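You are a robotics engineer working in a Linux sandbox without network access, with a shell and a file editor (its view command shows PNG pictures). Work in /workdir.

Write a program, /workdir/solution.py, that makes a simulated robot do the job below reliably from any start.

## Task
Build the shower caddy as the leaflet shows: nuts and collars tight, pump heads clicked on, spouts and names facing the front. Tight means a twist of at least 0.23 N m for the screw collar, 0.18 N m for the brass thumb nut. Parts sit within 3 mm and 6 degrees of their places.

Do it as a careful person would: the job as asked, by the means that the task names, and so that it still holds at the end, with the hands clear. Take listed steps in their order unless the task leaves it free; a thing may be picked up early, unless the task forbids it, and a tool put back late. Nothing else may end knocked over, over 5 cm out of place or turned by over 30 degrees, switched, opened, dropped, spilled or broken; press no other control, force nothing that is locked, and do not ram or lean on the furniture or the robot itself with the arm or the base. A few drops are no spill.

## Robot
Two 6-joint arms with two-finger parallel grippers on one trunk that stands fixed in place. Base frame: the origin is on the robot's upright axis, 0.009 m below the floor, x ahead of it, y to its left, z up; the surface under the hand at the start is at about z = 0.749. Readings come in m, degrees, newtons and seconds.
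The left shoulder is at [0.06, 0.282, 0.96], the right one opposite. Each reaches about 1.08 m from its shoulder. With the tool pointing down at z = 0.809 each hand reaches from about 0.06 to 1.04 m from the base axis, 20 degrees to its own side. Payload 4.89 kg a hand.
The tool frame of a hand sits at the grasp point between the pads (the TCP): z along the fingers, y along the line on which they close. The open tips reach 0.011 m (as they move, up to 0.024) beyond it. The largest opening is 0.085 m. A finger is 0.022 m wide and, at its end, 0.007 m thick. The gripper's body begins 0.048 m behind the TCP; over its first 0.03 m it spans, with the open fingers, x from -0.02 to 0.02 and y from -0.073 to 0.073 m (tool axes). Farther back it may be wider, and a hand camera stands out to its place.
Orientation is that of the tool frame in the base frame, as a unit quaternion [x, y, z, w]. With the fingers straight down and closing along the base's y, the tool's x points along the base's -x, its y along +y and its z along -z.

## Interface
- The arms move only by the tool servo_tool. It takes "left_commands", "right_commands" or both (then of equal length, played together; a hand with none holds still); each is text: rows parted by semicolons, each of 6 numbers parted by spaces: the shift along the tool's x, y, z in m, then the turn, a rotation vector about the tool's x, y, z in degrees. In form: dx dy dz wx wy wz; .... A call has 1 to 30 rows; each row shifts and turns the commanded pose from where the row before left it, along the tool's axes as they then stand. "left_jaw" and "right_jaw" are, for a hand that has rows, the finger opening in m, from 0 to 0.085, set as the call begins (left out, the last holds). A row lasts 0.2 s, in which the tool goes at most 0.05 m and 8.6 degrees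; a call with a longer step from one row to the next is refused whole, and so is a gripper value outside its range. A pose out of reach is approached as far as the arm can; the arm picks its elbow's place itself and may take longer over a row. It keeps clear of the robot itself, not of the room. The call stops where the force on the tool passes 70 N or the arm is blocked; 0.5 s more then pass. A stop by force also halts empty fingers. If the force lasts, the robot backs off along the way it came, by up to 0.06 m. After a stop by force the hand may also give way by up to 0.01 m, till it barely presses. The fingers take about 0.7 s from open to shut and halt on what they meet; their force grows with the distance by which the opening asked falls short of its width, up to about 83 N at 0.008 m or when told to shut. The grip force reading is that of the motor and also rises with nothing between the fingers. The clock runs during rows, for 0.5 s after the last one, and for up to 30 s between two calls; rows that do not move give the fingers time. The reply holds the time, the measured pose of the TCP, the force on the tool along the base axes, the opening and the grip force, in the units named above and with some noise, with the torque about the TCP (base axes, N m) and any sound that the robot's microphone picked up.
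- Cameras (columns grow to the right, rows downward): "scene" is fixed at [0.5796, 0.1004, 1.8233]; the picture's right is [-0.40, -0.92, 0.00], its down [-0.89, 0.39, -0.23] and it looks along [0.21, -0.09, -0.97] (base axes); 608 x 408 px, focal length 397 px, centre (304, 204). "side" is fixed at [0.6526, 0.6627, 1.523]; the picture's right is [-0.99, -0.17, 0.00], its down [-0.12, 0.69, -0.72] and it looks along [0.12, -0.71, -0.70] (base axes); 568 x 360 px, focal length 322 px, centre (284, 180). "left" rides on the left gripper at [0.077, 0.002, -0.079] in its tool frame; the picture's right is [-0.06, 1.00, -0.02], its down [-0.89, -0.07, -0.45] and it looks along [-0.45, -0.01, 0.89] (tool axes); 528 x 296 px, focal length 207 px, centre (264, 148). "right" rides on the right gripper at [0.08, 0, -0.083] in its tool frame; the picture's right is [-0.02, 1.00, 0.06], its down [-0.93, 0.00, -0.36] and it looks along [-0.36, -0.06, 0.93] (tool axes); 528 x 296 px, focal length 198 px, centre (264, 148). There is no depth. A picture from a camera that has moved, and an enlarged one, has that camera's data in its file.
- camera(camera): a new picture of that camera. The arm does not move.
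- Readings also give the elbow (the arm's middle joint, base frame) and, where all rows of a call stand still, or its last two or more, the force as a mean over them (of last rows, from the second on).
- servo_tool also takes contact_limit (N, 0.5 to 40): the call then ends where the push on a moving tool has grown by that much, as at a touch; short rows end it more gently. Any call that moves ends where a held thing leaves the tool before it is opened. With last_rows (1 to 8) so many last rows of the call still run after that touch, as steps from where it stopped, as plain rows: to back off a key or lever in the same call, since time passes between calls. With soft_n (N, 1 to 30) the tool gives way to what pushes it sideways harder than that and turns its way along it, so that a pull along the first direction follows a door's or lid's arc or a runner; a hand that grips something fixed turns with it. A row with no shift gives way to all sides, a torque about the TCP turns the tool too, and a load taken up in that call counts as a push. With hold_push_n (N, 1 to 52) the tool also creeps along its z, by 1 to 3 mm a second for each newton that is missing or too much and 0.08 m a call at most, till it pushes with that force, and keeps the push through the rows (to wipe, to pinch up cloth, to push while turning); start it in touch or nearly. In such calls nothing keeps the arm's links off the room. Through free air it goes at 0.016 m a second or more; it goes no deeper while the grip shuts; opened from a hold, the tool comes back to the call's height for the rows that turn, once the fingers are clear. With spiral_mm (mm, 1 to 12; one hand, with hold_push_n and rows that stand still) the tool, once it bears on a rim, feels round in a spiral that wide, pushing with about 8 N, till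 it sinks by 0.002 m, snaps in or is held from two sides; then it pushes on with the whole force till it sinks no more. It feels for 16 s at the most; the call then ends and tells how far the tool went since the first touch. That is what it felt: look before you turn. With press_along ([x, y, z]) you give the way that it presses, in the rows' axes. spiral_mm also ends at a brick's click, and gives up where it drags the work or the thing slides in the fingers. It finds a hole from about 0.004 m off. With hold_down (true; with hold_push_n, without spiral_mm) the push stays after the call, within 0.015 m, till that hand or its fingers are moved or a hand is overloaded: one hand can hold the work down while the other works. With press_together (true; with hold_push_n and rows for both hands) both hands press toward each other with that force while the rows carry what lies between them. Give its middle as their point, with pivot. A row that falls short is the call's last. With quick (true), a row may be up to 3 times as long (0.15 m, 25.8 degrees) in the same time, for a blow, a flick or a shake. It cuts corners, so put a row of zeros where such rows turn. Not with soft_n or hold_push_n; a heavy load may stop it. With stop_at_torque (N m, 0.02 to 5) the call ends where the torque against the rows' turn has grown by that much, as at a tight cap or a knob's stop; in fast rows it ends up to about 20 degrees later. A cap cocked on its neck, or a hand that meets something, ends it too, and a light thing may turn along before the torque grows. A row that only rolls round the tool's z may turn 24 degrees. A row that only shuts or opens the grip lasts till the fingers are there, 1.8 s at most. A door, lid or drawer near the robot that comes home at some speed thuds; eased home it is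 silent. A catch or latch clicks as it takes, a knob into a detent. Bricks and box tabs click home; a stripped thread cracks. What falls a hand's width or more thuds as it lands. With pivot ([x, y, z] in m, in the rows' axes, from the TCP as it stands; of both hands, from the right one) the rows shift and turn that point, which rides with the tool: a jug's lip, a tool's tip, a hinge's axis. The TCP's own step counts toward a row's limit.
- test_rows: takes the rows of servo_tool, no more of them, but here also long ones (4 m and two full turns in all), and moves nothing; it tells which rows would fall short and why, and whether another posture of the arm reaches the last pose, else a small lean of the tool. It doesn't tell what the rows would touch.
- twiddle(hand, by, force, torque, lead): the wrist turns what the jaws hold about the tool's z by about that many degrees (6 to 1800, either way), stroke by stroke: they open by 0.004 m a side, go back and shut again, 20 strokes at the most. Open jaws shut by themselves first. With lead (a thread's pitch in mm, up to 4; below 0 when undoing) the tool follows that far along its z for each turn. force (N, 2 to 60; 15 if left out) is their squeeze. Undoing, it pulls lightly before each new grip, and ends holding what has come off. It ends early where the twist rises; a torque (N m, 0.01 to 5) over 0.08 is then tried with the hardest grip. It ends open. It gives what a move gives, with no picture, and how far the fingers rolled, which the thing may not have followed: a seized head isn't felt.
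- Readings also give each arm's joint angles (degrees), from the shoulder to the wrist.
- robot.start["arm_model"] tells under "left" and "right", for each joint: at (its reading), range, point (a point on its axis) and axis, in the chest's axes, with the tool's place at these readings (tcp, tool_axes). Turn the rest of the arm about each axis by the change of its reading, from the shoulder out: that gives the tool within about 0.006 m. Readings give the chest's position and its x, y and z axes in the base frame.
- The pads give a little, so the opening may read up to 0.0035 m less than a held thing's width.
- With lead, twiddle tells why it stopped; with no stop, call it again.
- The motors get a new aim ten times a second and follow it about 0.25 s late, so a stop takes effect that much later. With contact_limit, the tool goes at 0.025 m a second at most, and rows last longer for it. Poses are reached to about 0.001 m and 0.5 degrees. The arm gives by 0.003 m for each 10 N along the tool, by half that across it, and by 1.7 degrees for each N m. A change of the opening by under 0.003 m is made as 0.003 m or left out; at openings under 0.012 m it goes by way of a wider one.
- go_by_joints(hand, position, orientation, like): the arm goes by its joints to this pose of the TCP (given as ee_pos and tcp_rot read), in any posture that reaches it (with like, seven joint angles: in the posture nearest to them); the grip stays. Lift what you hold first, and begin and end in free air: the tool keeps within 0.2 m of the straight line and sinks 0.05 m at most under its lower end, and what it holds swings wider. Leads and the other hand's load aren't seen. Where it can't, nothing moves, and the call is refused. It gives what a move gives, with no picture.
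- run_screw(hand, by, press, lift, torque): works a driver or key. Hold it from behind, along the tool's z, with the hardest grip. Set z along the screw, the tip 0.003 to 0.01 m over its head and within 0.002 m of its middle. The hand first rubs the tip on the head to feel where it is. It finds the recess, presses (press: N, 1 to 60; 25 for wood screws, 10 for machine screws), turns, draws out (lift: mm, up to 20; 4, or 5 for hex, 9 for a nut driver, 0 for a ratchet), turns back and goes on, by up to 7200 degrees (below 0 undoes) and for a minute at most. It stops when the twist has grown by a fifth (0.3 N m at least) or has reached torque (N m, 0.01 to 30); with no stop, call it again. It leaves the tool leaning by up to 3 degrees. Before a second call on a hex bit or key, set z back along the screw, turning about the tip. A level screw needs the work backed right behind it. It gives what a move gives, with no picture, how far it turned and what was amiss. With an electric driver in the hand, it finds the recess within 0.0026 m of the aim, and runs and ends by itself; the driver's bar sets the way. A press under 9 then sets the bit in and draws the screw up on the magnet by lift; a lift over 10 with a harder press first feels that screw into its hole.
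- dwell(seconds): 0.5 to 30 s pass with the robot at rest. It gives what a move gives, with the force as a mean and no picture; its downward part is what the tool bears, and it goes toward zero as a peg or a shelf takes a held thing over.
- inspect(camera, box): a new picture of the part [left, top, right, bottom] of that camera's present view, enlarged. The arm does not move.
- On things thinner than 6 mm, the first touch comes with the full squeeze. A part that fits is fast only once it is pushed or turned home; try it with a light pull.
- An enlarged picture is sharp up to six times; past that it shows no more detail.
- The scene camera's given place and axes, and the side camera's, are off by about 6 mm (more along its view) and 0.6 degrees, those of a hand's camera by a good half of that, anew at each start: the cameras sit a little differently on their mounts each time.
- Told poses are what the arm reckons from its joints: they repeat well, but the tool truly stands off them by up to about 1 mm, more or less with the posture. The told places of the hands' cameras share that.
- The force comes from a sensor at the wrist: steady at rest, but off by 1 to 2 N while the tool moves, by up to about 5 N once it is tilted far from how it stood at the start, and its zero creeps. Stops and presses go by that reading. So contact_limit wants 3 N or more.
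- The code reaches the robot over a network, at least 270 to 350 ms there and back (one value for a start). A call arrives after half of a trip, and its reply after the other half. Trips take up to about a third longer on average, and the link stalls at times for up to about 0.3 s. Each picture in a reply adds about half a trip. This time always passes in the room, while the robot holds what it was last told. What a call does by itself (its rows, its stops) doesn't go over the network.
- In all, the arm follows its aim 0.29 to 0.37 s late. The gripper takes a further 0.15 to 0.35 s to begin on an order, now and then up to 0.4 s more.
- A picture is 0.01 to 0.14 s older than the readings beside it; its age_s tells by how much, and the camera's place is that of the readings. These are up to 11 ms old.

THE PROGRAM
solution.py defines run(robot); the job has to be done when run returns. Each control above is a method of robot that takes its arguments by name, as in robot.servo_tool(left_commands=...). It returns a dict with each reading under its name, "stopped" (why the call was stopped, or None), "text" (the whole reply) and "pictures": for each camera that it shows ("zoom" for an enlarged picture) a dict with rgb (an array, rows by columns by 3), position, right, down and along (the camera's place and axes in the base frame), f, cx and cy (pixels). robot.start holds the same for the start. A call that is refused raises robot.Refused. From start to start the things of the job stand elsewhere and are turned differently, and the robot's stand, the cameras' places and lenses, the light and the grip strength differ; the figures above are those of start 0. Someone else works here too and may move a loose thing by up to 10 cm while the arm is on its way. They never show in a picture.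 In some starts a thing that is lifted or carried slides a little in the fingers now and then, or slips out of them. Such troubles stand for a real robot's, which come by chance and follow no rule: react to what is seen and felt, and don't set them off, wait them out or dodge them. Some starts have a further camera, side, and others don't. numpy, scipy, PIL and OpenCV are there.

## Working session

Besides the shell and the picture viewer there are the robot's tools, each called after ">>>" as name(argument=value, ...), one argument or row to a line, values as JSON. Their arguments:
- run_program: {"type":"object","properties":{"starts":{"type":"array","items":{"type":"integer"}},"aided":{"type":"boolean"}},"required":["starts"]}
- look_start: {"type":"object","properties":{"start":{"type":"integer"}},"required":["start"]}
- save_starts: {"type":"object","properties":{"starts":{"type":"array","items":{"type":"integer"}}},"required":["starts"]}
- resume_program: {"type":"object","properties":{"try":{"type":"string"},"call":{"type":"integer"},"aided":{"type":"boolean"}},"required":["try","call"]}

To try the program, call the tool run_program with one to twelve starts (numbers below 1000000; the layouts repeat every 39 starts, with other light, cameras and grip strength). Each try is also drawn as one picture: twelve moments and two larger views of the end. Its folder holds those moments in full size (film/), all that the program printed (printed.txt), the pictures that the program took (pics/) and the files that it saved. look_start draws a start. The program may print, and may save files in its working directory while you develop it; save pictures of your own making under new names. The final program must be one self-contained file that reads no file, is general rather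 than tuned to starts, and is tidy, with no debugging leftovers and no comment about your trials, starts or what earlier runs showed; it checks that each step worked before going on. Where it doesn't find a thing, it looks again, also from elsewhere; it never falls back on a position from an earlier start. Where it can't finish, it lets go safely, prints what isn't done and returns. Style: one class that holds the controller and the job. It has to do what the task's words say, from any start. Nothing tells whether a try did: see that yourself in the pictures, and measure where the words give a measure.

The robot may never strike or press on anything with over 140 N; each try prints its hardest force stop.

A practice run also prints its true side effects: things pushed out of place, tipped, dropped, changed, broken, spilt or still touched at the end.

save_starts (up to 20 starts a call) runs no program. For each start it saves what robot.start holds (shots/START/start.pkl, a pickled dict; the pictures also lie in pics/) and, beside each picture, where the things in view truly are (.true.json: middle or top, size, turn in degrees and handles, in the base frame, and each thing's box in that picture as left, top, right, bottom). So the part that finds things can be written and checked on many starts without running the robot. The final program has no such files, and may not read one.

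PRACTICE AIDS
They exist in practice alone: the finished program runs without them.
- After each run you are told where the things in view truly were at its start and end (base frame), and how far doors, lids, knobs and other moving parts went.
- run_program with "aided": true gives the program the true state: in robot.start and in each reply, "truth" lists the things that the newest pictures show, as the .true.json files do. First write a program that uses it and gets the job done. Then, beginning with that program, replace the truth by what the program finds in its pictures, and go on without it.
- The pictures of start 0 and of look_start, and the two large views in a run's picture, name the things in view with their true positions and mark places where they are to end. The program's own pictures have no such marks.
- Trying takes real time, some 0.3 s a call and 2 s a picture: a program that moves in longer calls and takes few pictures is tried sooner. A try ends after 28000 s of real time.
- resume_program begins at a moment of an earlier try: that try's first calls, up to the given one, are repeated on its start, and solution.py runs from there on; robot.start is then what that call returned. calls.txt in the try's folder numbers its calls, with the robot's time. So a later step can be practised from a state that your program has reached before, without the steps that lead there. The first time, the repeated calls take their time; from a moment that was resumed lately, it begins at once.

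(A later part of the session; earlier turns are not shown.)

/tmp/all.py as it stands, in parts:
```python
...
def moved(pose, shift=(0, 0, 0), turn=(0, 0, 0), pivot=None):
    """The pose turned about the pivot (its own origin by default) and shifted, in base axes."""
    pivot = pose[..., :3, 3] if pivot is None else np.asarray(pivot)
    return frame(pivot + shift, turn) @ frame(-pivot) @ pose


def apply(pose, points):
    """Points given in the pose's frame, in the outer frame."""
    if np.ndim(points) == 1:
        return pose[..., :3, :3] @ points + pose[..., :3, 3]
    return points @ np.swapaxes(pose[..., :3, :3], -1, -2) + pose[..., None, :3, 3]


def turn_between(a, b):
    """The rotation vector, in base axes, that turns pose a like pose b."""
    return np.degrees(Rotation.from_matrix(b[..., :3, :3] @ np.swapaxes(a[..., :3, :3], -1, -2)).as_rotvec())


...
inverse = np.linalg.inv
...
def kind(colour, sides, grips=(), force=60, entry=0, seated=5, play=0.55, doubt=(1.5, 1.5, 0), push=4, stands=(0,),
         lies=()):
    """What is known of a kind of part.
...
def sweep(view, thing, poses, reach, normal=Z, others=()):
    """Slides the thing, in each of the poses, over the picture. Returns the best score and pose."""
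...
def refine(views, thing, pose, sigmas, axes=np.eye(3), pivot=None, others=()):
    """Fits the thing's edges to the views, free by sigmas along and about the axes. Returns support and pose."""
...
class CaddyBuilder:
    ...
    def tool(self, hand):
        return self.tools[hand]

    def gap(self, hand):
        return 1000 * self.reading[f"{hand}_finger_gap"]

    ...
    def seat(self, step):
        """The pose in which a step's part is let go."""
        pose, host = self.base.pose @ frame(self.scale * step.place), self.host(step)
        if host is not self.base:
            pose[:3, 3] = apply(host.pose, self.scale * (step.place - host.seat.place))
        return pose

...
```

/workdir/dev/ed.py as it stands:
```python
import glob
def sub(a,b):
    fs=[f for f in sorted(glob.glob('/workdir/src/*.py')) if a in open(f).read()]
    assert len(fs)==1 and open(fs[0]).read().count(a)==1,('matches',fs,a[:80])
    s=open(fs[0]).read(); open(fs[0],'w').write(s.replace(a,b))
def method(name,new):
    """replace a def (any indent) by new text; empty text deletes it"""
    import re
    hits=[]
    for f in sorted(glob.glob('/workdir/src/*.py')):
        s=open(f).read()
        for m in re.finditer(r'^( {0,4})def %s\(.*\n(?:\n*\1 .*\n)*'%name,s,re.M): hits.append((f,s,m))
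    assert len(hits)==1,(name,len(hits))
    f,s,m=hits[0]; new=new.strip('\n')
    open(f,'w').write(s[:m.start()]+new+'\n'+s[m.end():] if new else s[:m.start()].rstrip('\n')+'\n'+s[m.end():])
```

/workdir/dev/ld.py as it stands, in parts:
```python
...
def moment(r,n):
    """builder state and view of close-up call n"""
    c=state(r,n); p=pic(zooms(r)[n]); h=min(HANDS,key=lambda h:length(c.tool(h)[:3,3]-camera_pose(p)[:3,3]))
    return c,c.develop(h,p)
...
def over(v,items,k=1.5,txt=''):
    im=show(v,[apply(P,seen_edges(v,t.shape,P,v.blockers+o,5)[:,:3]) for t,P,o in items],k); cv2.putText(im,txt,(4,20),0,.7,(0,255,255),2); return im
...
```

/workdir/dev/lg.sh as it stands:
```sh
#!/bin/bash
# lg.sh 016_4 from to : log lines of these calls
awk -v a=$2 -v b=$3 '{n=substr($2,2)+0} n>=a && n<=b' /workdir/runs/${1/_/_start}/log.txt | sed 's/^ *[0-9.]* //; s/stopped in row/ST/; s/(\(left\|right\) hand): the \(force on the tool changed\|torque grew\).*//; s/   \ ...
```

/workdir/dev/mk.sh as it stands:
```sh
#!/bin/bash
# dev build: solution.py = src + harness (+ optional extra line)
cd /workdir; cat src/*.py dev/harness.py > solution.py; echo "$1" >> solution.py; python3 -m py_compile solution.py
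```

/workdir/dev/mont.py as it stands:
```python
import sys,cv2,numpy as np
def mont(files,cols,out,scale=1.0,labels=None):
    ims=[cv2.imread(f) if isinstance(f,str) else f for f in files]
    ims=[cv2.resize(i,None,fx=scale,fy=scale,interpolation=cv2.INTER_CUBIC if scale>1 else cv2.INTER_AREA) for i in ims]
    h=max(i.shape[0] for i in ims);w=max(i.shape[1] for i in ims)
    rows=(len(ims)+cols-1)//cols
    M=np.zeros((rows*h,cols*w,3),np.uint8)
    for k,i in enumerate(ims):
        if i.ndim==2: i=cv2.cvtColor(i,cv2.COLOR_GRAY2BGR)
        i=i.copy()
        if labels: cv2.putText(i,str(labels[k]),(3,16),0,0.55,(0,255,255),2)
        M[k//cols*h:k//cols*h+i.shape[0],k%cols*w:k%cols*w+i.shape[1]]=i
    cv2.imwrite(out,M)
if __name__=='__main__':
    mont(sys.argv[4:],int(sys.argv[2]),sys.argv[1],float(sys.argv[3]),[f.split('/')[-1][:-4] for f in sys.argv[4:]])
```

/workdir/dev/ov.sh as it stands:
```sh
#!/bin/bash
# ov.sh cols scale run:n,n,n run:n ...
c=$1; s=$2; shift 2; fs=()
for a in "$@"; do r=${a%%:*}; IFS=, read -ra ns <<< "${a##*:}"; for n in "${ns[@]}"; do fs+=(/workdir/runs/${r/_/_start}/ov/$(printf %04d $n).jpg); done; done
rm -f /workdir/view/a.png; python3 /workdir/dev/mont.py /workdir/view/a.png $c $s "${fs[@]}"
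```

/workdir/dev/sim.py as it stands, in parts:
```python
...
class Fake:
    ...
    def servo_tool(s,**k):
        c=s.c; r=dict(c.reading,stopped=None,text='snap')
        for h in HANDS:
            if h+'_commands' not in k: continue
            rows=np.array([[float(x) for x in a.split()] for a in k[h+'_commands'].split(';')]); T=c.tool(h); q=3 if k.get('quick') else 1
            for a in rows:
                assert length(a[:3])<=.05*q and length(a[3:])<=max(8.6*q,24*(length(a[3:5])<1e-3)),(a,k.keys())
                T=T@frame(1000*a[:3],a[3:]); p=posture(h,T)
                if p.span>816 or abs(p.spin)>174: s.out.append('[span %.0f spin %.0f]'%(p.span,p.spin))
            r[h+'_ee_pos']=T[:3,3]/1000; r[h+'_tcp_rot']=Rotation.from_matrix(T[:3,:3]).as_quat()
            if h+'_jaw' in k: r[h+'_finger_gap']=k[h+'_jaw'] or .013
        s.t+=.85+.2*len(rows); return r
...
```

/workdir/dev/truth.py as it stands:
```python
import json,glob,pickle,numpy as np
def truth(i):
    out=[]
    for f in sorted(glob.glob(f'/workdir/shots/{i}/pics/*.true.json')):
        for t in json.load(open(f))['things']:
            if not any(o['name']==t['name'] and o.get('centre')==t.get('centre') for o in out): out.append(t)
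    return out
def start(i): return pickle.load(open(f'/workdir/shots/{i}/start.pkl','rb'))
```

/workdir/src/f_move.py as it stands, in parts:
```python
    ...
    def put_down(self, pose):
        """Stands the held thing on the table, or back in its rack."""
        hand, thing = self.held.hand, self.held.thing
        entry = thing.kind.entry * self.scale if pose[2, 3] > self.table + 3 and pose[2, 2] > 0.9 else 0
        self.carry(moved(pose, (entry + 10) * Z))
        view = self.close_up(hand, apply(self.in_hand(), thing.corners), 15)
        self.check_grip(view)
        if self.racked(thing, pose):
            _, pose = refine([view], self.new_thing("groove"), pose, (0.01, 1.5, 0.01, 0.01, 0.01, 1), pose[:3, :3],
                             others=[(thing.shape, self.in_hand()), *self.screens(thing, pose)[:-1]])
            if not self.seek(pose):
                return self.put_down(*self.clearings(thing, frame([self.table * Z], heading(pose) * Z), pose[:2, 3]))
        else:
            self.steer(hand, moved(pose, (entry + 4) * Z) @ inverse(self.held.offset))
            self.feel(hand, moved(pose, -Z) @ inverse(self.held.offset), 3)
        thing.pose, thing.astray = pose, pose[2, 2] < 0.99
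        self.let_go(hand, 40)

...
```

>>> run_program(
  starts=[218,219,220,221,222,223,224,225],
)

```text
start 218: the program ran to its end; ended at 1585 s after 674 calls; force stops 0; side effects: none; picture: runs/054_start218/film.png
truly, at the start (base frame, m): caddy base middle [0.968, -0.117, 0.81], turned -82.0 degrees; green caddy bottle middle [1.02, 0.426, 0.806], turned -66.0 degrees; dip tube pump middle [0.938, -0.338, 0.825], turned 168.0 degrees; green name plate middle [0.789, -0.29, 0.762], turned -89.0 degrees; orange caddy bottle middle [0.936, 0.301, 0.806], turned -139.0 degrees; dip tube pump middle [0.913, -0.39, 0.825], turned 1.0 degrees; orange name plate middle [0.793, -0.466, 0.762], turned -89.0 degrees; pink caddy bottle middle [0.969, 0.107, 0.806], turned 155.0 degrees; dip tube pump middle [0.888, -0.443, 0.825], turned -57.0 degrees; pink name plate middle [0.791, -0.378, 0.762], turned 91.0 degrees; lock plate middle [0.802, -0.088, 0.755], turned -91.0 degrees; white drip tray middle [0.728, -0.055, 0.75], turned -85.0 degrees; screw collar middle [0.85, 0.112, 0.748], turned -90.0 degrees; pump head middle [0.761, 0.134, 0.751], turned -98.0 degrees; screw collar middle [0.873, 0.166, 0.748], turned -103.0 degrees; pump head middle [0.759, 0.197, 0.751], turned -140.0 degrees
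truly, at the end (base frame, m): caddy base middle [0.924, -0.12, 0.81], turned -90.0 degrees; green caddy bottle middle [0.953, -0.046, 0.813], turned -91.0 degrees; dip tube pump middle [0.954, -0.045, 0.842], turned -143.0 degrees; green name plate middle [0.862, -0.047, 0.763], turned -90.0 degrees; orange caddy bottle middle [0.954, -0.12, 0.813], turned 179.0 degrees; dip tube pump middle [0.954, -0.119, 0.842], turned 39.0 degrees; orange name plate middle [0.862, -0.121, 0.763], turned -90.0 degrees; pink caddy bottle middle [0.954, -0.194, 0.813], turned 90.0 degrees; dip tube pump middle [0.953, -0.194, 0.842], turned -11.0 degrees; pink name plate middle [0.863, -0.194, 0.763], turned -90.0 degrees; lock plate middle [0.954, -0.119, 0.856], turned -90.0 degrees; white drip tray middle [0.897, -0.12, 0.757], turned -90.0 degrees; screw collar middle [0.954, -0.12, 0.877], turned 104.0 degrees; pump head middle [0.936, -0.194, 0.916], turned -91.0 degrees; screw collar middle [0.953, -0.046, 0.877], turned 80.0 degrees; pump head middle [0.937, -0.119, 0.916], turned -91.0 degrees
The caddy is built.

start 219: the program ran to its end; ended at 1639 s after 733 calls; force stops 0; side effects: none; picture: runs/054_start219/film.png
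truly, at the start (base frame, m): caddy base middle [0.903, -0.026, 0.81], turned -79.0 degrees; green caddy bottle middle [0.665, 0.467, 0.806], turned -71.0 degrees; dip tube pump middle [0.873, -0.251, 0.825], turned 129.0 degrees; green name plate middle [0.788, -0.308, 0.764], turned 95.0 degrees; orange caddy bottle middle [0.832, 0.409, 0.806], turned -53.0 degrees; dip tube pump middle [0.906, -0.296, 0.825], turned 14.0 degrees; orange name plate middle [0.794, -0.393, 0.764], turned 95.0 degrees; pink caddy bottle middle [0.928, 0.279, 0.806], turned -17.0 degrees; dip tube pump middle [0.94, -0.341, 0.825], turned -6.0 degrees; pink name plate middle [0.782, -0.233, 0.764], turned 94.0 degrees; lock plate middle [0.763, 0.04, 0.758], turned 113.0 degrees; white drip tray middle [0.686, 0.027, 0.753], turned -87.0 degrees; screw collar middle [0.764, 0.228, 0.751], turned 151.0 degrees; pump head middle [0.665, 0.187, 0.754], turned -74.0 degrees; screw collar middle [0.862, 0.308, 0.751], turned 17.0 degrees; pump head middle [0.678, 0.249, 0.754], turned 60.0 degrees
truly, at the end (base frame, m): caddy base middle [0.901, -0.028, 0.81], turned -79.0 degrees; green caddy bottle middle [0.914, 0.048, 0.813], turned -79.0 degrees; dip tube pump middle [0.914, 0.049, 0.841], turned 148.0 degrees; green name plate middle [0.829, 0.031, 0.765], turned -79.0 degrees; orange caddy bottle middle [0.929, -0.022, 0.813], turned -79.0 degrees; dip tube pump middle [0.929, -0.021, 0.841], turned 35.0 degrees; orange name plate middle [0.843, -0.04, 0.765], turned -79.0 degrees; pink caddy bottle middle [0.943, -0.092, 0.813], turned -79.0 degrees; dip tube pump middle [0.942, -0.092, 0.841], turned 70.0 degrees; pink name plate middle [0.857, -0.109, 0.765], turned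 -79.0 degrees; lock plate middle [0.929, -0.022, 0.855], turned 101.0 degrees; white drip tray middle [0.876, -0.033, 0.76], turned -79.0 degrees; screw collar middle [0.943, -0.092, 0.875], turned 3.0 degrees; pump head middle [0.926, -0.095, 0.913], turned -80.0 degrees; screw collar middle [0.929, -0.022, 0.875], turned -147.0 degrees; pump head middle [0.913, -0.025, 0.913], turned -78.0 degrees
Mishap: the nut was not gripped: it is not between the fingers
Mishap: the name has slipped out of the fingers
The caddy is built.

start 220: the program ran to its end; ended at 1367 s after 662 calls; force stops 0; side effects: none; picture: runs/054_start220/film.png
truly, at the start (base frame, m): caddy base middle [0.957, 0.161, 0.792], turned -92.0 degrees; green caddy bottle middle [0.864, 0.542, 0.789], turned 40.0 degrees; dip tube pump middle [0.926, -0.162, 0.806], turned -120.0 degrees; green name plate middle [0.799, -0.166, 0.751], turned -84.0 degrees; orange caddy bottle middle [0.879, 0.367, 0.789], turned -38.0 degrees; dip tube pump middle [0.911, -0.211, 0.806], turned -29.0 degrees; orange name plate middle [0.807, -0.242, 0.751], turned 95.0 degrees; pink caddy bottle middle [0.965, 0.348, 0.789], turned -171.0 degrees; dip tube pump middle [0.897, -0.26, 0.806], turned -39.0 degrees; pink name plate middle [0.815, -0.319, 0.751], turned -84.0 degrees; lock plate middle [0.81, 0.027, 0.748], turned 94.0 degrees; white drip tray middle [0.7, 0.106, 0.74], turned -84.0 degrees; screw collar middle [0.822, 0.247, 0.739], turned -97.0 degrees; pump head middle [0.753, 0.307, 0.741], turned -89.0 degrees; screw collar middle [0.741, -0.249, 0.739], turned -121.0 degrees; pump head middle [0.651, 0.37, 0.741], turned -92.0 degrees
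truly, at the end (base frame, m): caddy base middle [0.701, 0.121, 0.792], turned -85.0 degrees; green caddy bottle middle [0.721, 0.189, 0.796], turned 5.0 degrees; dip tube pump middle [0.721, 0.188, 0.821], turned -92.0 degrees; green name plate middle [0.641, 0.181, 0.752], turned -85.0 degrees; orange caddy bottle middle [0.727, 0.123, 0.796], turned 4.0 degrees; dip tube pump middle [0.727, 0.123, 0.821], turned -12.0 degrees; orange name plate middle [0.647, 0.116, 0.752], turned -85.0 degrees; pink caddy bottle middle [0.732, 0.059, 0.796], turned -175.0 degrees; dip tube pump middle [0.732, 0.059, 0.821], turned -24.0 degrees; pink name plate middle [0.653, 0.051, 0.752], turned -85.0 degrees; lock plate middle [0.727, 0.124, 0.833], turned 96.0 degrees; white drip tray middle [0.677, 0.119, 0.747], turned -85.0 degrees; screw collar middle [0.727, 0.123, 0.851], turned -73.0 degrees; pump head middle [0.717, 0.058, 0.886], turned -84.0 degrees; screw collar middle [0.732, 0.059, 0.851], turned -72.0 degrees; pump head middle [0.713, 0.122, 0.886], turned -84.0 degrees
The caddy is built.

start 221: the program ran to its end; ended at 1433 s after 692 calls; force stops 0; side effects: none; picture: runs/054_start221/film.png
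truly, at the start (base frame, m): caddy base middle [0.841, -0.042, 0.812], turned -97.0 degrees; green caddy bottle middle [0.774, 0.447, 0.808], turned 105.0 degrees; dip tube pump middle [0.835, -0.256, 0.827], turned 97.0 degrees; green name plate middle [0.718, -0.258, 0.766], turned -94.0 degrees; orange caddy bottle middle [1.021, 0.404, 0.808], turned -143.0 degrees; dip tube pump middle [0.852, -0.309, 0.827], turned 26.0 degrees; orange name plate middle [0.712, -0.341, 0.766], turned 86.0 degrees; pink caddy bottle middle [0.878, 0.157, 0.808], turned 0.0 degrees; dip tube pump middle [0.87, -0.361, 0.827], turned -25.0 degrees; pink name plate middle [0.706, -0.425, 0.766], turned -94.0 degrees; lock plate middle [0.713, -0.002, 0.762], turned -99.0 degrees; white drip tray middle [0.632, -0.103, 0.755], turned -89.0 degrees; screw collar middle [0.617, -0.335, 0.754], turned -68.0 degrees; pump head middle [0.725, 0.186, 0.756], turned 7.0 degrees; screw collar middle [0.875, 0.312, 0.754], turned -58.0 degrees; pump head middle [0.732, 0.264, 0.756], turned -106.0 degrees
truly, at the end (base frame, m): caddy base middle [0.842, -0.042, 0.812], turned -97.0 degrees; green caddy bottle middle [0.877, 0.025, 0.815], turned 83.0 degrees; dip tube pump middle [0.877, 0.026, 0.843], turned 152.0 degrees; green name plate middle [0.792, 0.035, 0.767], turned -96.0 degrees; orange caddy bottle middle [0.869, -0.046, 0.815], turned 173.0 degrees; dip tube pump middle [0.87, -0.046, 0.843], turned 89.0 degrees; orange name plate middle [0.783, -0.036, 0.767], turned -96.0 degrees; pink caddy bottle middle [0.861, -0.115, 0.815], turned -7.0 degrees; dip tube pump middle [0.861, -0.116, 0.843], turned 67.0 degrees; pink name plate middle [0.775, -0.106, 0.767],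 turned -97.0 degrees; lock plate middle [0.871, -0.047, 0.856], turned -97.0 degrees; white drip tray middle [0.816, -0.039, 0.762], turned -97.0 degrees; screw collar middle [0.861, -0.115, 0.876], turned 52.0 degrees; pump head middle [0.845, -0.114, 0.913], turned -96.0 degrees; screw collar middle [0.877, 0.025, 0.876], turned 27.0 degrees; pump head middle [0.853, -0.044, 0.913], turned -96.0 degrees
Mishap: the nut has slipped out of the fingers
Mishap: the name has slipped out of the fingers
The caddy is built.

start 222: the program ran to its end; ended at 762 s after 434 calls; force stops 0; side effects: none; picture: runs/054_start222/film.png
truly, at the start (base frame, m): caddy base middle [0.875, -0.116, 0.808], turned -88.0 degrees; green caddy bottle middle [0.915, 0.107, 0.805], turned -123.0 degrees; dip tube pump middle [0.986, -0.346, 0.824], turned -116.0 degrees; green name plate middle [0.698, -0.49, 0.761], turned 79.0 degrees; orange caddy bottle middle [0.994, 0.115, 0.805], turned -161.0 degrees; dip tube pump middle [0.941, -0.383, 0.824], turned -84.0 degrees; orange name plate middle [0.73, -0.317, 0.761], turned 79.0 degrees; pink caddy bottle middle [0.873, 0.208, 0.805], turned -20.0 degrees; dip tube pump middle [0.896, -0.42, 0.824], turned -148.0 degrees; pink name plate middle [0.714, -0.403, 0.761], turned 79.0 degrees; lock plate middle [0.737, -0.057, 0.755], turned -81.0 degrees; white drip tray middle [0.644, -0.202, 0.749], turned 86.0 degrees; screw collar middle [0.669, 0.206, 0.747], turned -74.0 degrees; pump head middle [0.749, 0.298, 0.75], turned 55.0 degrees; screw collar middle [0.633, -0.385, 0.747], turned -103.0 degrees; pump head middle [0.796, 0.104, 0.75], turned 57.0 degrees
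truly, at the end (base frame, m): caddy base middle [0.875, -0.116, 0.808], turned -88.0 degrees; green caddy bottle middle [0.902, -0.041, 0.812], turned -88.0 degrees; dip tube pump middle [0.986, -0.346, 0.824], turned -116.0 degrees; green name plate middle [0.698, -0.49, 0.761], turned 79.0 degrees; orange caddy bottle middle [1.021, 0.064, 0.765], turned -163.0 degrees; dip tube pump middle [0.941, -0.383, 0.824], turned -84.0 degrees; orange name plate middle [0.73, -0.317, 0.761], turned 79.0 degrees; pink caddy bottle middle [0.907, -0.19, 0.812], turned -87.0 degrees; dip tube pump middle [0.896, -0.42, 0.824], turned -148.0 degrees; pink name plate middle [0.714, -0.403, 0.761], turned 79.0 degrees; lock plate middle [0.737, -0.057, 0.755], turned -81.0 degrees; white drip tray middle [0.849, -0.117, 0.756], turned 92.0 degrees; screw collar middle [0.669, 0.206, 0.747], turned -74.0 degrees; pump head middle [0.749, 0.298, 0.75], turned 55.0 degrees; screw collar middle [0.633, -0.385, 0.747], turned -103.0 degrees; pump head middle [0.796, 0.104, 0.75], turned 57.0 degrees
Mishap: the bottle does not go in
Mishap: the bottle has slipped out of the fingers
Mishap: no hand can get at the bottle
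Mishap: no hand can get at the bottle
Mishap: no hand can get at the bottle
Mishap: no hand can get at the bottle
Mishap: no hand can get at the bottle
Mishap: no hand can get at the bottle
Not done: orange bottle, plate, nut, nut, pump, pump, pump, collar, collar, collar, head, head, head, green name, orange name, pink name

start 223: the program ran to its end; ended at 1306 s after 617 calls; force stops 0; side effects: none; picture: runs/054_start223/film.png
truly, at the start (base frame, m): caddy base middle [0.861, 0.044, 0.806], turned -87.0 degrees; green caddy bottle middle [0.64, 0.492, 0.802], turned 101.0 degrees; dip tube pump middle [0.946, -0.228, 0.822], turned -169.0 degrees; green name plate middle [0.767, -0.383, 0.758], turned 89.0 degrees; orange caddy bottle middle [1.008, 0.398, 0.802], turned -78.0 degrees; dip tube pump middle [0.928, -0.285, 0.822], turned 61.0 degrees; orange name plate middle [0.768, -0.293, 0.758], turned -91.0 degrees; pink caddy bottle middle [0.923, 0.316, 0.802], turned -131.0 degrees; dip tube pump middle [0.909, -0.341, 0.822], turned 6.0 degrees; pink name plate middle [0.769, -0.204, 0.758], turned -91.0 degrees; lock plate middle [0.733, 0.024, 0.752], turned -97.0 degrees; white drip tray middle [0.645, -0.017, 0.746], turned -84.0 degrees; screw collar middle [0.885, 0.243, 0.744], turned -112.0 degrees; pump head middle [0.629, 0.257, 0.746], turned -41.0 degrees; screw collar middle [0.734, 0.307, 0.744], turned -108.0 degrees; pump head middle [0.615, 0.355, 0.746], turned -104.0 degrees
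truly, at the end (base frame, m): caddy base middle [0.861, 0.044, 0.806], turned -87.0 degrees; green caddy bottle middle [0.887, 0.12, 0.81], turned 93.0 degrees; dip tube pump middle [0.887, 0.121, 0.839], turned -125.0 degrees; green name plate middle [0.794, 0.115, 0.759], turned -86.0 degrees; orange caddy bottle middle [0.891, 0.045, 0.81], turned -87.0 degrees; dip tube pump middle [0.891, 0.046, 0.839], turned 90.0 degrees; orange name plate middle [0.798, 0.04, 0.759], turned -86.0 degrees; pink caddy bottle middle [0.895, -0.03, 0.81], turned -87.0 degrees; dip tube pump middle [0.895, -0.029, 0.839], turned 75.0 degrees; pink name plate middle [0.803, -0.036, 0.759], turned -87.0 degrees; lock plate middle [0.891, 0.046, 0.853], turned 93.0 degrees; white drip tray middle [0.835, 0.042, 0.753], turned -86.0 degrees; screw collar middle [0.891, 0.045, 0.874], turned -48.0 degrees; pump head middle [0.878, -0.03, 0.914], turned -87.0 degrees; screw collar middle [0.887, 0.12, 0.874], turned -82.0 degrees; pump head middle [0.874, 0.044, 0.914], turned -86.0 degrees
Mishap: the nut is not where it should be
The caddy is built.

start 224: the program ran to its end; ended at 1539 s after 689 calls; force stops 0; side effects: none; picture: runs/054_start224/film.png
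truly, at the start (base frame, m): caddy base middle [0.896, 0.002, 0.8], turned 91.0 degrees; green caddy bottle middle [0.796, 0.218, 0.797], turned 124.0 degrees; dip tube pump middle [0.846, -0.287, 0.815], turned -76.0 degrees; green name plate middle [0.787, -0.404, 0.756], turned -84.0 degrees; orange caddy bottle middle [0.946, 0.203, 0.797], turned 83.0 degrees; dip tube pump middle [0.859, -0.339, 0.815], turned -76.0 degrees; orange name plate middle [0.771, -0.244, 0.756], turned 96.0 degrees; pink caddy bottle middle [1.046, 0.305, 0.797], turned -133.0 degrees; dip tube pump middle [0.872, -0.39, 0.815], turned -159.0 degrees; pink name plate middle [0.779, -0.324, 0.756], turned 96.0 degrees; lock plate middle [0.744, -0.05, 0.751], turned 104.0 degrees; white drip tray middle [0.657, -0.018, 0.746], turned -87.0 degrees; screw collar middle [0.733, 0.2, 0.744], turned -114.0 degrees; pump head middle [0.677, 0.159, 0.747], turned 143.0 degrees; screw collar middle [0.821, 0.296, 0.744], turned -73.0 degrees; pump head middle [0.677, 0.323, 0.747], turned 5.0 degrees
truly, at the end (base frame, m): caddy base middle [0.851, 0.041, 0.8], turned -75.0 degrees; green caddy bottle middle [0.861, 0.113, 0.804], turned 105.0 degrees; dip tube pump middle [0.861, 0.113, 0.83], turned -80.0 degrees; green name plate middle [0.78, 0.092, 0.757], turned -76.0 degrees; orange caddy bottle middle [0.878, 0.047, 0.804], turned 105.0 degrees; dip tube pump middle [0.879, 0.047, 0.83], turned -69.0 degrees; orange name plate middle [0.797, 0.027, 0.757], turned -75.0 degrees; pink caddy bottle middle [0.895, -0.018, 0.804], turned -77.0 degrees; dip tube pump middle [0.895, -0.017, 0.83], turned -108.0 degrees; pink name plate middle [0.814, -0.039, 0.757], turned -76.0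 degrees; lock plate middle [0.878, 0.047, 0.843], turned 105.0 degrees; white drip tray middle [0.827, 0.034, 0.753], turned -75.0 degrees; screw collar middle [0.895, -0.018, 0.862], turned 175.0 degrees; pump head middle [0.88, -0.021, 0.898], turned -75.0 degrees; screw collar middle [0.861, 0.113, 0.862], turned -130.0 degrees; pump head middle [0.864, 0.043, 0.898], turned -75.0 degrees
Mishap: the head was not gripped: it is not between the fingers
The caddy is built.

start 225: the program ran to its end; ended at 1588 s after 716 calls; force stops 0; side effects: none; picture: runs/054_start225/film.png
truly, at the start (base frame, m): caddy base middle [0.928, -0.14, 0.797], turned -109.0 degrees; green caddy bottle middle [0.91, 0.185, 0.794], turned -28.0 degrees; dip tube pump middle [0.871, -0.337, 0.813], turned -164.0 degrees; green name plate middle [0.761, -0.546, 0.751], turned 84.0 degrees; orange caddy bottle middle [0.873, 0.279, 0.794], turned 107.0 degrees; dip tube pump middle [0.857, -0.392, 0.813], turned -127.0 degrees; orange name plate middle [0.78, -0.377, 0.751], turned 84.0 degrees; pink caddy bottle middle [1.06, 0.13, 0.794], turned 7.0 degrees; dip tube pump middle [0.843, -0.447, 0.813], turned -16.0 degrees; pink name plate middle [0.771, -0.462, 0.751], turned 84.0 degrees; lock plate middle [0.759, -0.148, 0.745], turned -108.0 degrees; white drip tray middle [0.67, -0.064, 0.74], turned 85.0 degrees; screw collar middle [0.861, 0.134, 0.738], turned -36.0 degrees; pump head middle [0.803, 0.068, 0.741], turned -50.0 degrees; screw collar middle [0.753, 0.154, 0.738], turned -61.0 degrees; pump head middle [0.877, 0.094, 0.741], turned 140.0 degrees
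truly, at the end (base frame, m): caddy base middle [0.899, -0.121, 0.797], turned -109.0 degrees; green caddy bottle middle [0.949, -0.061, 0.801], turned -19.0 degrees; dip tube pump middle [0.949, -0.061, 0.829], turned -152.0 degrees; green name plate middle [0.866, -0.034, 0.752], turned -109.0 degrees; orange caddy bottle middle [0.926, -0.13, 0.801], turned 70.0 degrees; dip tube pump middle [0.926, -0.13, 0.829], turned -92.0 degrees; orange name plate middle [0.843, -0.102, 0.752], turned -109.0 degrees; pink caddy bottle middle [0.903, -0.198, 0.801], turned -18.0 degrees; dip tube pump middle [0.903, -0.197, 0.829], turned 57.0 degrees; pink name plate middle [0.82, -0.169, 0.752], turned -109.0 degrees; lock plate middle [0.926, -0.13, 0.842], turned -109.0 degrees; white drip tray middle [0.875, -0.113, 0.747], turned 71.0 degrees; screw collar middle [0.903, -0.198, 0.862], turned -77.0 degrees; pump head middle [0.91, -0.125, 0.901], turned -109.0 degrees; screw collar middle [0.949, -0.061, 0.862], turned -119.0 degrees; pump head middle [0.887, -0.192, 0.901], turned -109.0 degrees
Mishap: the nut was not gripped: it is not between the fingers
The caddy is built.
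```

```bash
cd /workdir/dev; sed -i "s/text='snap'/text='heard: snap'/" sim.py; ./lg.sh 054_222 50 310 150 | grep -v "^#[0-9]* [lr] [0-9]" | awk '/feel True/{n++; if(n%10!=1) next} {print}' | head -60
```

```text
#51 fit tray light 0.89 [848.6 -118. 746. ] h-88.7 t0.0 moved [0.9 0.2 0. ] [-0. -0. -0.9] [49, 51]
#51 == STEP bottle green [-70. 28. 6.] real 162 cpu 31
#51 HOVER bottle green [914.4 106.7 739. ] h56.2 t0.0 left tilt -30 closing 0 180 at [0. 0. 119.8] cost 15
#56 fit bottle green 0.82 [914.5 107.1 741.4] h56.9 t0.1 moved [0.1 0.4 2.3] [0. -0. 0.7] [56, 54]
#58 feel False [0. 0.3 0.4]
#63 grip bottle 0.68 foot [-0.6 -0. 0.3] [-0. -0.5 -0.1]
#63 fit base light 0.73 [874. -116.3 741. ] h-87.9 t0.0 moved [-0.3 0.8 1.4] [0. 0. -0.] [63, 61]
#65 feel True [-0.1 -0.3 2.4]
#65 SEEK True [0.1 -0.4 1.4] [-0.1 -0.1 0. ]
#70 fit bottle green 0.75 [901.9 -41.6 748. ] h-88.7 t0.1 moved [1. -0.4 0.7] [-0. 0. -0.8] [68, 70]
#70 == STEP bottle orange [0. 28. 6.] real 211 cpu 34
#70 HOVER bottle orange [993.7 114.8 740. ] h18.9 t0.0 left tilt -35 closing 60 150 at [0. 0. 119.8] cost 24
#74 fit bottle orange 0.85 [994.7 114.7 740.2] h18.4 t0.0 moved [1.1 -0.1 0.2] [-0. -0. -0.5] [74, 72]
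#76 feel False [-0.3 0. -0.3]
#81 grip bottle 0.72 foot [12.8 -3.2 -0.9] [-1. 5.3 -2.2]
#81 fit base light 0.69 [875.1 -116.3 740. ] h-87.7 t0.0 moved [1.1 -0. -1. ] [0. -0. 0.2] [81, 79]
#96 feel True [0. 0.1 16.1]
#111 feel True [0.2 0.5 14. ]
#112 SEEK False [0.2 2. 14.7] [0.5 -0.1 1.7]
#116 grip bottle 0.72 foot [2.2 0.3 -1.9] [-0.2 1.1 -0.3]
#116 fit base light 0.69 [874.2 -116.4 741.2] h-87.8 t0.0 moved [-0.9 -0.1 1.2] [0. -0. -0.] [116, 114]
#131 feel True [0.1 0.2 14.2]
#146 feel True [-0.2 -0.5 13.6]
#147 SEEK False [1.8 0.6 13.9] [0. 0. -0.2]
#151 grip bottle 0.72 foot [5.2 0.3 -5.5] [-0.7 3.3 -1.2]
#151 fit base light 0.70 [873.9 -116.2 741.9] h-87.8 t0.1 moved [-0.4 0.3 0.7] [0. -0. 0.] [151, 149]
#166 feel True [-0.1 -0.1 13.6]
#181 feel True [-0.1 -0.1 13. ]
#182 SEEK False [0.2 -0.1 14.3] [-0.1 -0.1 2.2]
#182 !!! insert RuntimeError('the bottle does not go in')
#183 !!! put_down RuntimeError('the bottle has slipped out of the fingers')
#217 FOLLOW [-1.4 -0.8 -0.5] [0.1 -0. -0. ]
#221 EXAM bottle [956.9 44.5 767. ] h108.7 t90.2 -> bottle 0.70 [958.8 45.1 765.3] h106.9 t89.9 [221, 219]
#221 LOOK s=1.0600 z=740.9 missing []
#221 == STEP bottle orange [0. 28. 6.] real 613 cpu 57
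#221 HOVER bottle pink [872.7 208.3 741. ] h69.1 t0.0 right tilt -50 closing 90 180 at [0. 0. 119.8] cost 29
#226 fit bottle pink 0.81 [873.8 207.9 739. ] h70.4 t0.0 moved [1. -0.4 -2. ] [-0. -0. 1.3] [226, 224]
#228 feel False [-0.3 -0.2 -0.4]
#233 grip bottle 0.78 foot [1.3 0.3 -1.6] [0.2 0.6 0.3]
#233 fit base light 0.71 [873.7 -116.9 739. ] h-87.8 t0.2 moved [1.3 0.1 -2.4] [0. 0. 0.] [233, 231]
#236 feel False [-0.6 -0.5 2.5]
#236 SEEK True [-0.2 0.3 1.5] [0.2 -0. -0.3]
#241 fit bottle pink 0.73 [906. -189.7 746.7] h-87.2 t0.2 moved [-0.2 0.1 1.5] [0. 0. 0.6] [239, 241]
#241 == STEP bottle orange [0. 28. 6.] real 666 cpu 59
#241 !!! install RuntimeError('no hand can get at the bottle')
#275 FOLLOW [-0.3 0.2 0.1] [-0. -0. -0.1]
#279 EXAM bottle [956.9 43.8 767.6] h109.1 t90.4 -> bottle 0.70 [958.6 45.1 765.6] h106.7 t90.0 [279, 277]
#279 LOOK s=1.0600 z=739.9 missing []
#279 == STEP bottle orange [0. 28. 6.] real 737 cpu 77
#279 !!! install RuntimeError('no hand can get at the bottle')
```

```bash
cd /workdir; python3 -c "
import cv2
im=cv2.imread('runs/054_start222/film.png'); cv2.imwrite('view/a.png',im[600:,:640])"
```

```text
(no output)
```

View /workdir/view/a.png

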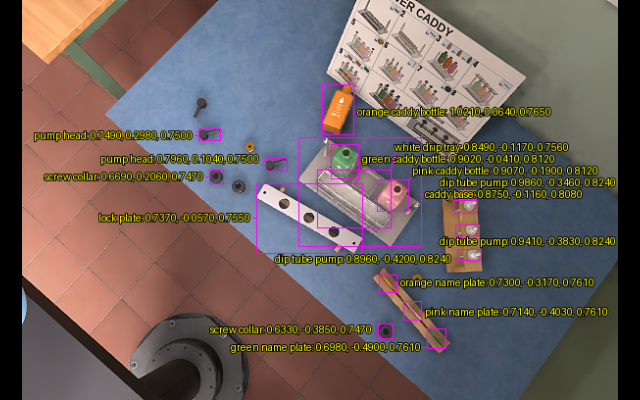

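```bash
cd /workdir/dev; ./lg.sh 054_222 75 86 150; ./lg.sh 054_222 113 116 150;  ./lg.sh 054_222 148 151 150; ./lg.sh 054_222 182 183 150; ./ov.sh 3 0.55 054_222:74,79,81,114,149,151
```

```text
#75 l 4 [986.5 116. 897.2] F [-1.8 1.1 -1.9] T -0.13 -0.33 0.01 gap 39.6 0 e47 s-1
#76 l 6 conta=6 [986.3 116.3 876.2] F [-1.6 0.9 -1.4] T -0.11 -0.27 0.02 gap 39.6 0 e48 s-1
#76 feel False [-0.3 0. -0.3]
#77 l 1 left_=0.0191 [986.1 116.4 876.7] F [-2. 1.1 -1.4] T -0.09 -0.3 0.02 gap 24.5 42 e48 s-1
#78 l 18 [867.9 -164.6 911.5] F [-2.5 2.6 5.4] T -0.24 -0.3 0.04 gap 24.5 42 e38 s0
#80 l 4 [894.7 -113.3 908.4] F [-1.4 -3.1 8.3] T -0.61 -0.14 0.17 gap 24.8 42 e42 s-3
#81 grip bottle 0.72 foot [12.8 -3.2 -0.9] [-1. 5.3 -2.2]
#81 fit base light 0.69 [875.1 -116.3 740. ] h-87.7 t0.0 moved [1.1 -0. -1. ] [0. -0. 0.2] [81, 79]
#82 l 1 [896. -108.4 902.6] F [-3.3 -0.5 4.5] T -0.56 -0.08 0.05 gap 24.8 42 e47 s-6
#83 l 8 conta=4 [895.9 -108.6 902.6] F [-2.3 -0.8 -2. ] T -0.54 -0.51 -0.01 gap 24.8 42 e47 s-6 ST 4 
#83 feel True [-0.5 -0.4 14.5]
#84 l 8 conta=8 [897.3 -107.2 902.4] F [-2.1 -0.9 -1.9] T -0.58 -0.45 -0.02 gap 24.8 42 e47 s-6 ST 5 
#84 feel True [1.4 1.4 14.3]
#85 l 2 [896. -107.3 904.1] F [-1.9 1.3 -2.8] T -0.19 -0.44 0.05 gap 24.8 43 e47 s-6
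#86 l 9 conta=4 [895.5 -107.6 904.1] F [-1.4 0.8 -2.2] T -0.16 -0.48 0.07 gap 24.8 42 e47 s-6 ST 4 
#86 feel True [-0.6 0.9 16. ]
#113 l 9 [866.4 -160. 911.3] F [-2.3 1.3 -3. ] T -0.23 -0.42 0.07 gap 24.8 43 e45 s-2
#115 l 4 [896.9 -108.7 911.9] F [-2.2 1.3 -3. ] T -0.23 -0.43 0.06 gap 24.8 42 e47 s-6
#116 grip bottle 0.72 foot [2.2 0.3 -1.9] [-0.2 1.1 -0.3]
#116 fit base light 0.69 [874.2 -116.4 741.2] h-87.8 t0.0 moved [-0.9 -0.1 1.2] [0. -0. -0.] [116, 114]
#148 l 7 [864.9 -160.6 913.1] F [-2. 1.2 -3.2] T -0.24 -0.41 0.06 gap 24.8 42 e46 s-2
#150 l 4 [896. -108.6 912.3] F [-2.3 1.2 -2.7] T -0.22 -0.42 0.07 gap 24.8 42 e48 s-6
#151 grip bottle 0.72 foot [5.2 0.3 -5.5] [-0.7 3.3 -1.2]
#151 fit base light 0.70 [873.9 -116.2 741.9] h-87.8 t0.1 moved [-0.4 0.3 0.7] [0. -0. 0.] [151, 149]
#182 l 2 [894. -108.9 904. ] F [-2.1 1.7 -4. ] T -0.31 -0.5 0.02 gap 24.8 42 e51 s-5
#182 SEEK False [0.2 -0.1 14.3] [-0.1 -0.1 2.2]
#182 !!! insert RuntimeError('the bottle does not go in')
#183 l 18 [967.2 76.4 909.4] F [-2. 1.2 -2.7] T -0.17 -0.42 0.0 gap 19.2 0 e56 s-5 heard: thud ST 14 (left hand): the held thing left the tool; the co
#183 !!! put_down RuntimeError('the bottle has slipped out of the fingers')
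```

View /workdir/view/a.png

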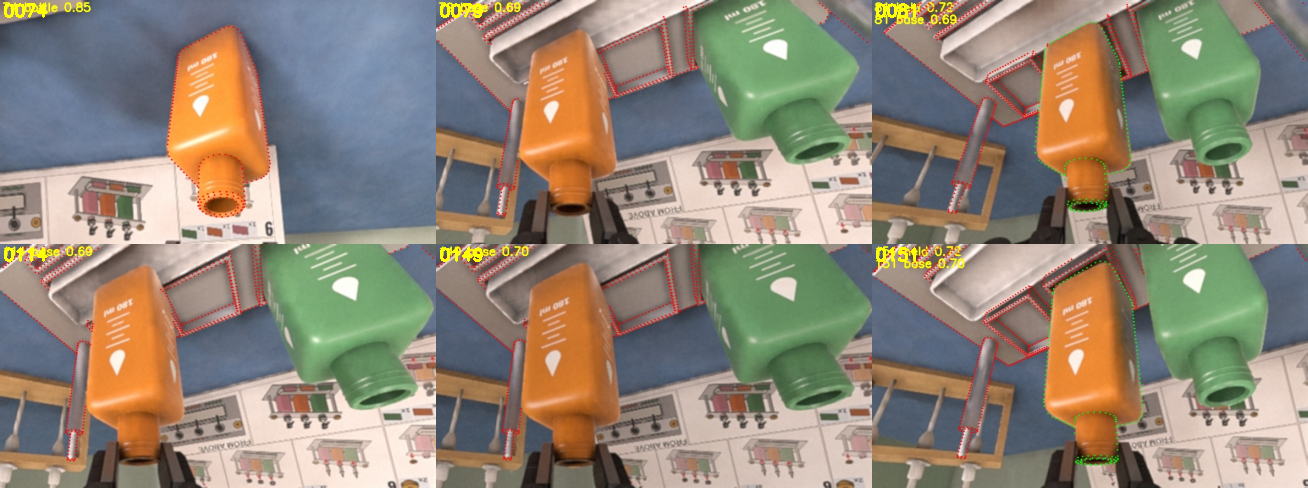

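```bash
cd /workdir/dev; cat > t51.py <<'E'
from ld import *
r=sys.argv[1]; first=int(sys.argv[2]); c0,_=moment(r,first); off=c0.held.offset; ims=[]
for n in map(int,sys.argv[2:]):
    c,view=moment(r,n); held,thing,tool=c.held,c.held.thing,c.tool(c.held.hand)
    give=min(c.gap(held.hand)/held.width,1); squash=tool@np.diag([1,give,1,1])@inverse(tool)
    pose,closing=squash@tool@off,tool[:3,1]
    axes=np.array([np.cross(closing,pose[:3,2]),closing,pose[:3,2]]).T
    pivot,screens=apply(pose,held.point),c.screens(thing,pose)
    res=[]
    for d in (0,4,8,12,16):
        row=[]
        for a in (-4,0,4,8,12):
            g=moved(moved(pose,turn=a*closing,pivot=pivot),-d*Z)
            sc,g=sweep(view,thing,[g],9,axes[:,0],view.blockers+screens)
            cl,f=refine([view],thing,g,(1,1,1,.3,2,3),axes,pivot,screens)
            s=(apply(f,held.point)-pivot)@axes
            res.append((cl,f)); row.append('%.2f/%.2f(%+.0f|%+.0f %+.0f)'%(sc,cl,turn_between(pose,f)@closing,s[0],s[2]))
        print(n,d,*row)
    best=max(res,key=lambda x:x[0]); ims.append(over(view,[(thing,best[1],screens)],1.5)[:,120:520])
print('cam',(view.pose[:3,3]-pivot)@axes,'toolz',tool[:3,2]@axes)
cv2.imwrite('/workdir/view/a.png',np.hstack(ims))
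E
python3 t51.py 054_222 79 114 149
```

```text
79 0 1.06/0.40(-2|-1 -10) 1.06/0.56(+0|+0 -9) 0.95/0.61(+3|+0 -9) 0.86/0.48(+9|-0 -6) 0.79/0.51(+10|+1 -6)
79 4 1.02/0.51(-2|-0 -8) 1.13/0.70(+1|-1 -7) 0.98/0.65(+3|-0 -8) 0.90/0.52(+8|-1 -9) 0.81/0.52(+10|+1 -5)
79 8 0.98/0.53(-1|-1 -8) 1.09/0.69(+1|-1 -7) 1.03/0.68(+2|-1 -7) 0.97/0.52(+8|-1 -9) 0.85/0.48(+10|+0 -5)
79 12 0.93/0.55(-1|-1 -7) 1.01/0.69(+1|-2 -7) 1.09/0.59(+2|-1 -6) 0.98/0.48(+9|-0 -6) 0.91/0.48(+10|+0 -5)
79 16 0.91/0.48(-2|-1 -14) 0.96/0.60(+2|-1 -5) 1.09/0.59(+3|-1 -6) 0.99/0.49(+10|-0 -6) 0.95/0.48(+10|+0 -5)
114 0 0.88/0.39(-5|+0 -11) 0.94/0.44(+2|-0 -8) 1.07/0.70(+8|-1 -7) 1.05/0.71(+9|-0 -7) 0.94/0.54(+12|-0 -8)
114 4 0.87/0.32(-6|+1 -14) 0.90/0.41(+1|-0 -8) 1.01/0.72(+8|-2 -6) 1.11/0.71(+8|-1 -6) 0.96/0.54(+12|-0 -6)
114 8 0.86/0.36(-5|-1 -13) 0.87/0.41(+2|-1 -11) 0.95/0.72(+8|-2 -6) 1.10/0.71(+8|-1 -6) 0.99/0.54(+12|-1 -6)
114 12 0.88/0.38(-5|-1 -12) 0.87/0.42(+1|-1 -11) 0.89/0.72(+7|-2 -6) 1.03/0.72(+8|-2 -6) 1.03/0.51(+14|-1 -5)
114 16 0.85/0.39(-5|-1 -10) 0.86/0.41(+1|-2 -8) 0.87/0.66(+7|-2 -7) 0.95/0.72(+8|-2 -6) 1.05/0.51(+13|-2 -5)
149 0 0.84/0.32(-4|-0 -11) 0.94/0.42(+2|-1 -11) 1.03/0.45(+6|-0 -8) 1.17/0.65(+10|-1 -8) 0.99/0.64(+10|+0 -8)
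149 4 0.87/0.33(-5|-0 -14) 0.89/0.39(+2|-1 -13) 0.98/0.47(+7|-1 -7) 1.16/0.71(+10|-1 -7) 1.02/0.71(+10|-1 -7)
149 8 0.85/0.38(-4|-1 -11) 0.88/0.42(+1|-1 -11) 0.92/0.70(+9|-2 -6) 1.07/0.72(+9|-2 -6) 1.08/0.71(+10|-1 -6)
149 12 0.85/0.39(-4|-1 -11) 0.87/0.41(+2|-2 -10) 0.89/0.44(+6|-1 -8) 0.98/0.72(+9|-2 -6) 1.13/0.65(+10|-1 -5)
149 16 0.82/0.38(-5|-2 -11) 0.85/0.42(+3|-2 -7) 0.88/0.47(+7|-2 -7) 0.92/0.67(+10|-2 -5) 1.11/0.66(+10|-2 -5)
cam [-125.43   -8.23   47.9 ] toolz [ 0.57  0.   -0.82]
```

View /workdir/view/a.png

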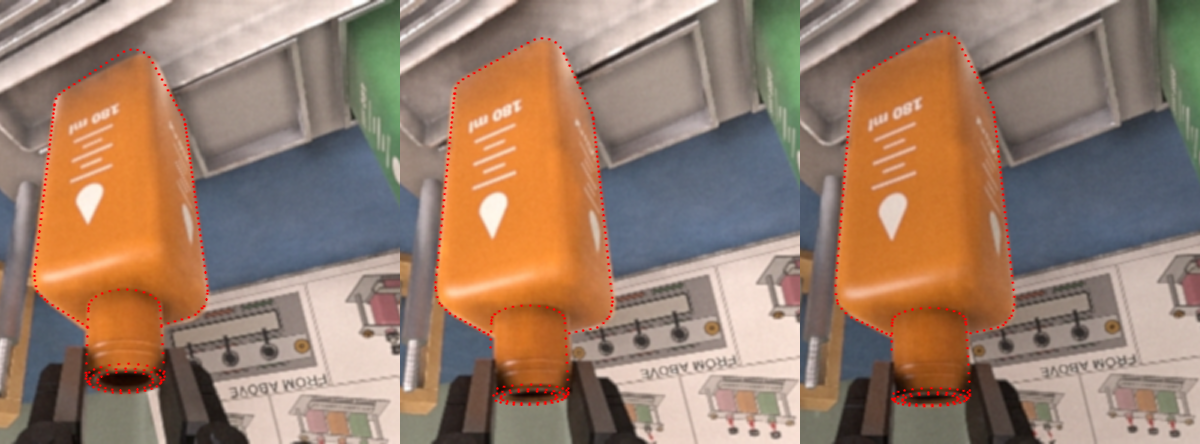

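```bash
cd /workdir/dev; grep -n "entry + 10" ../src/*.py; cat > p47.py <<'E'
from ed import *
sub('''        entry = thing.kind.entry * self.scale
        above = moved(self.seat(step), (entry + 10) * Z)
''','''        # A bottle also has to clear the tray, which stands higher than the rim of its pocket.
        above = moved(self.seat(step), (thing.kind.entry * self.scale + (19 if thing.name == "bottle" else 10)) * Z)
''')
E
python3 p47.py; timeout 550 python3 sim.py looks/c23.pkl 2>&1 | tail -5 | cut -c1-900; ./mk.sh
```

```text
../src/f_move.py:273:        self.carry(moved(pose, (entry + 10) * Z))
../src/f_move.py:291:        above = moved(self.seat(step), (entry + 10) * Z)
23 t532 cpu30 (967,-117,-82) HAUL[-30, -30]^0(924,-120,-89) (924,-120,-89) tra:r0(9) bot:l-45(23) bot:l-50(33) bot:r-45(36) pla:r45(39) nut:l-30(15) ~l-40/110 nut:r-15(8) ~r-15/140 pum:r-35(18) pum:r-25(15) pum:r-20(12) col:r-35(22) ~r-30/100 col:r-20(16) ~r-25/110 col:r-15(14) ~r-20/130 hea:r-40(21) hea:r-35(31) hea:r-20(10) nam:r0(30) nam:r-15(8) nam:r-15(17) nam:r-15(17)
```

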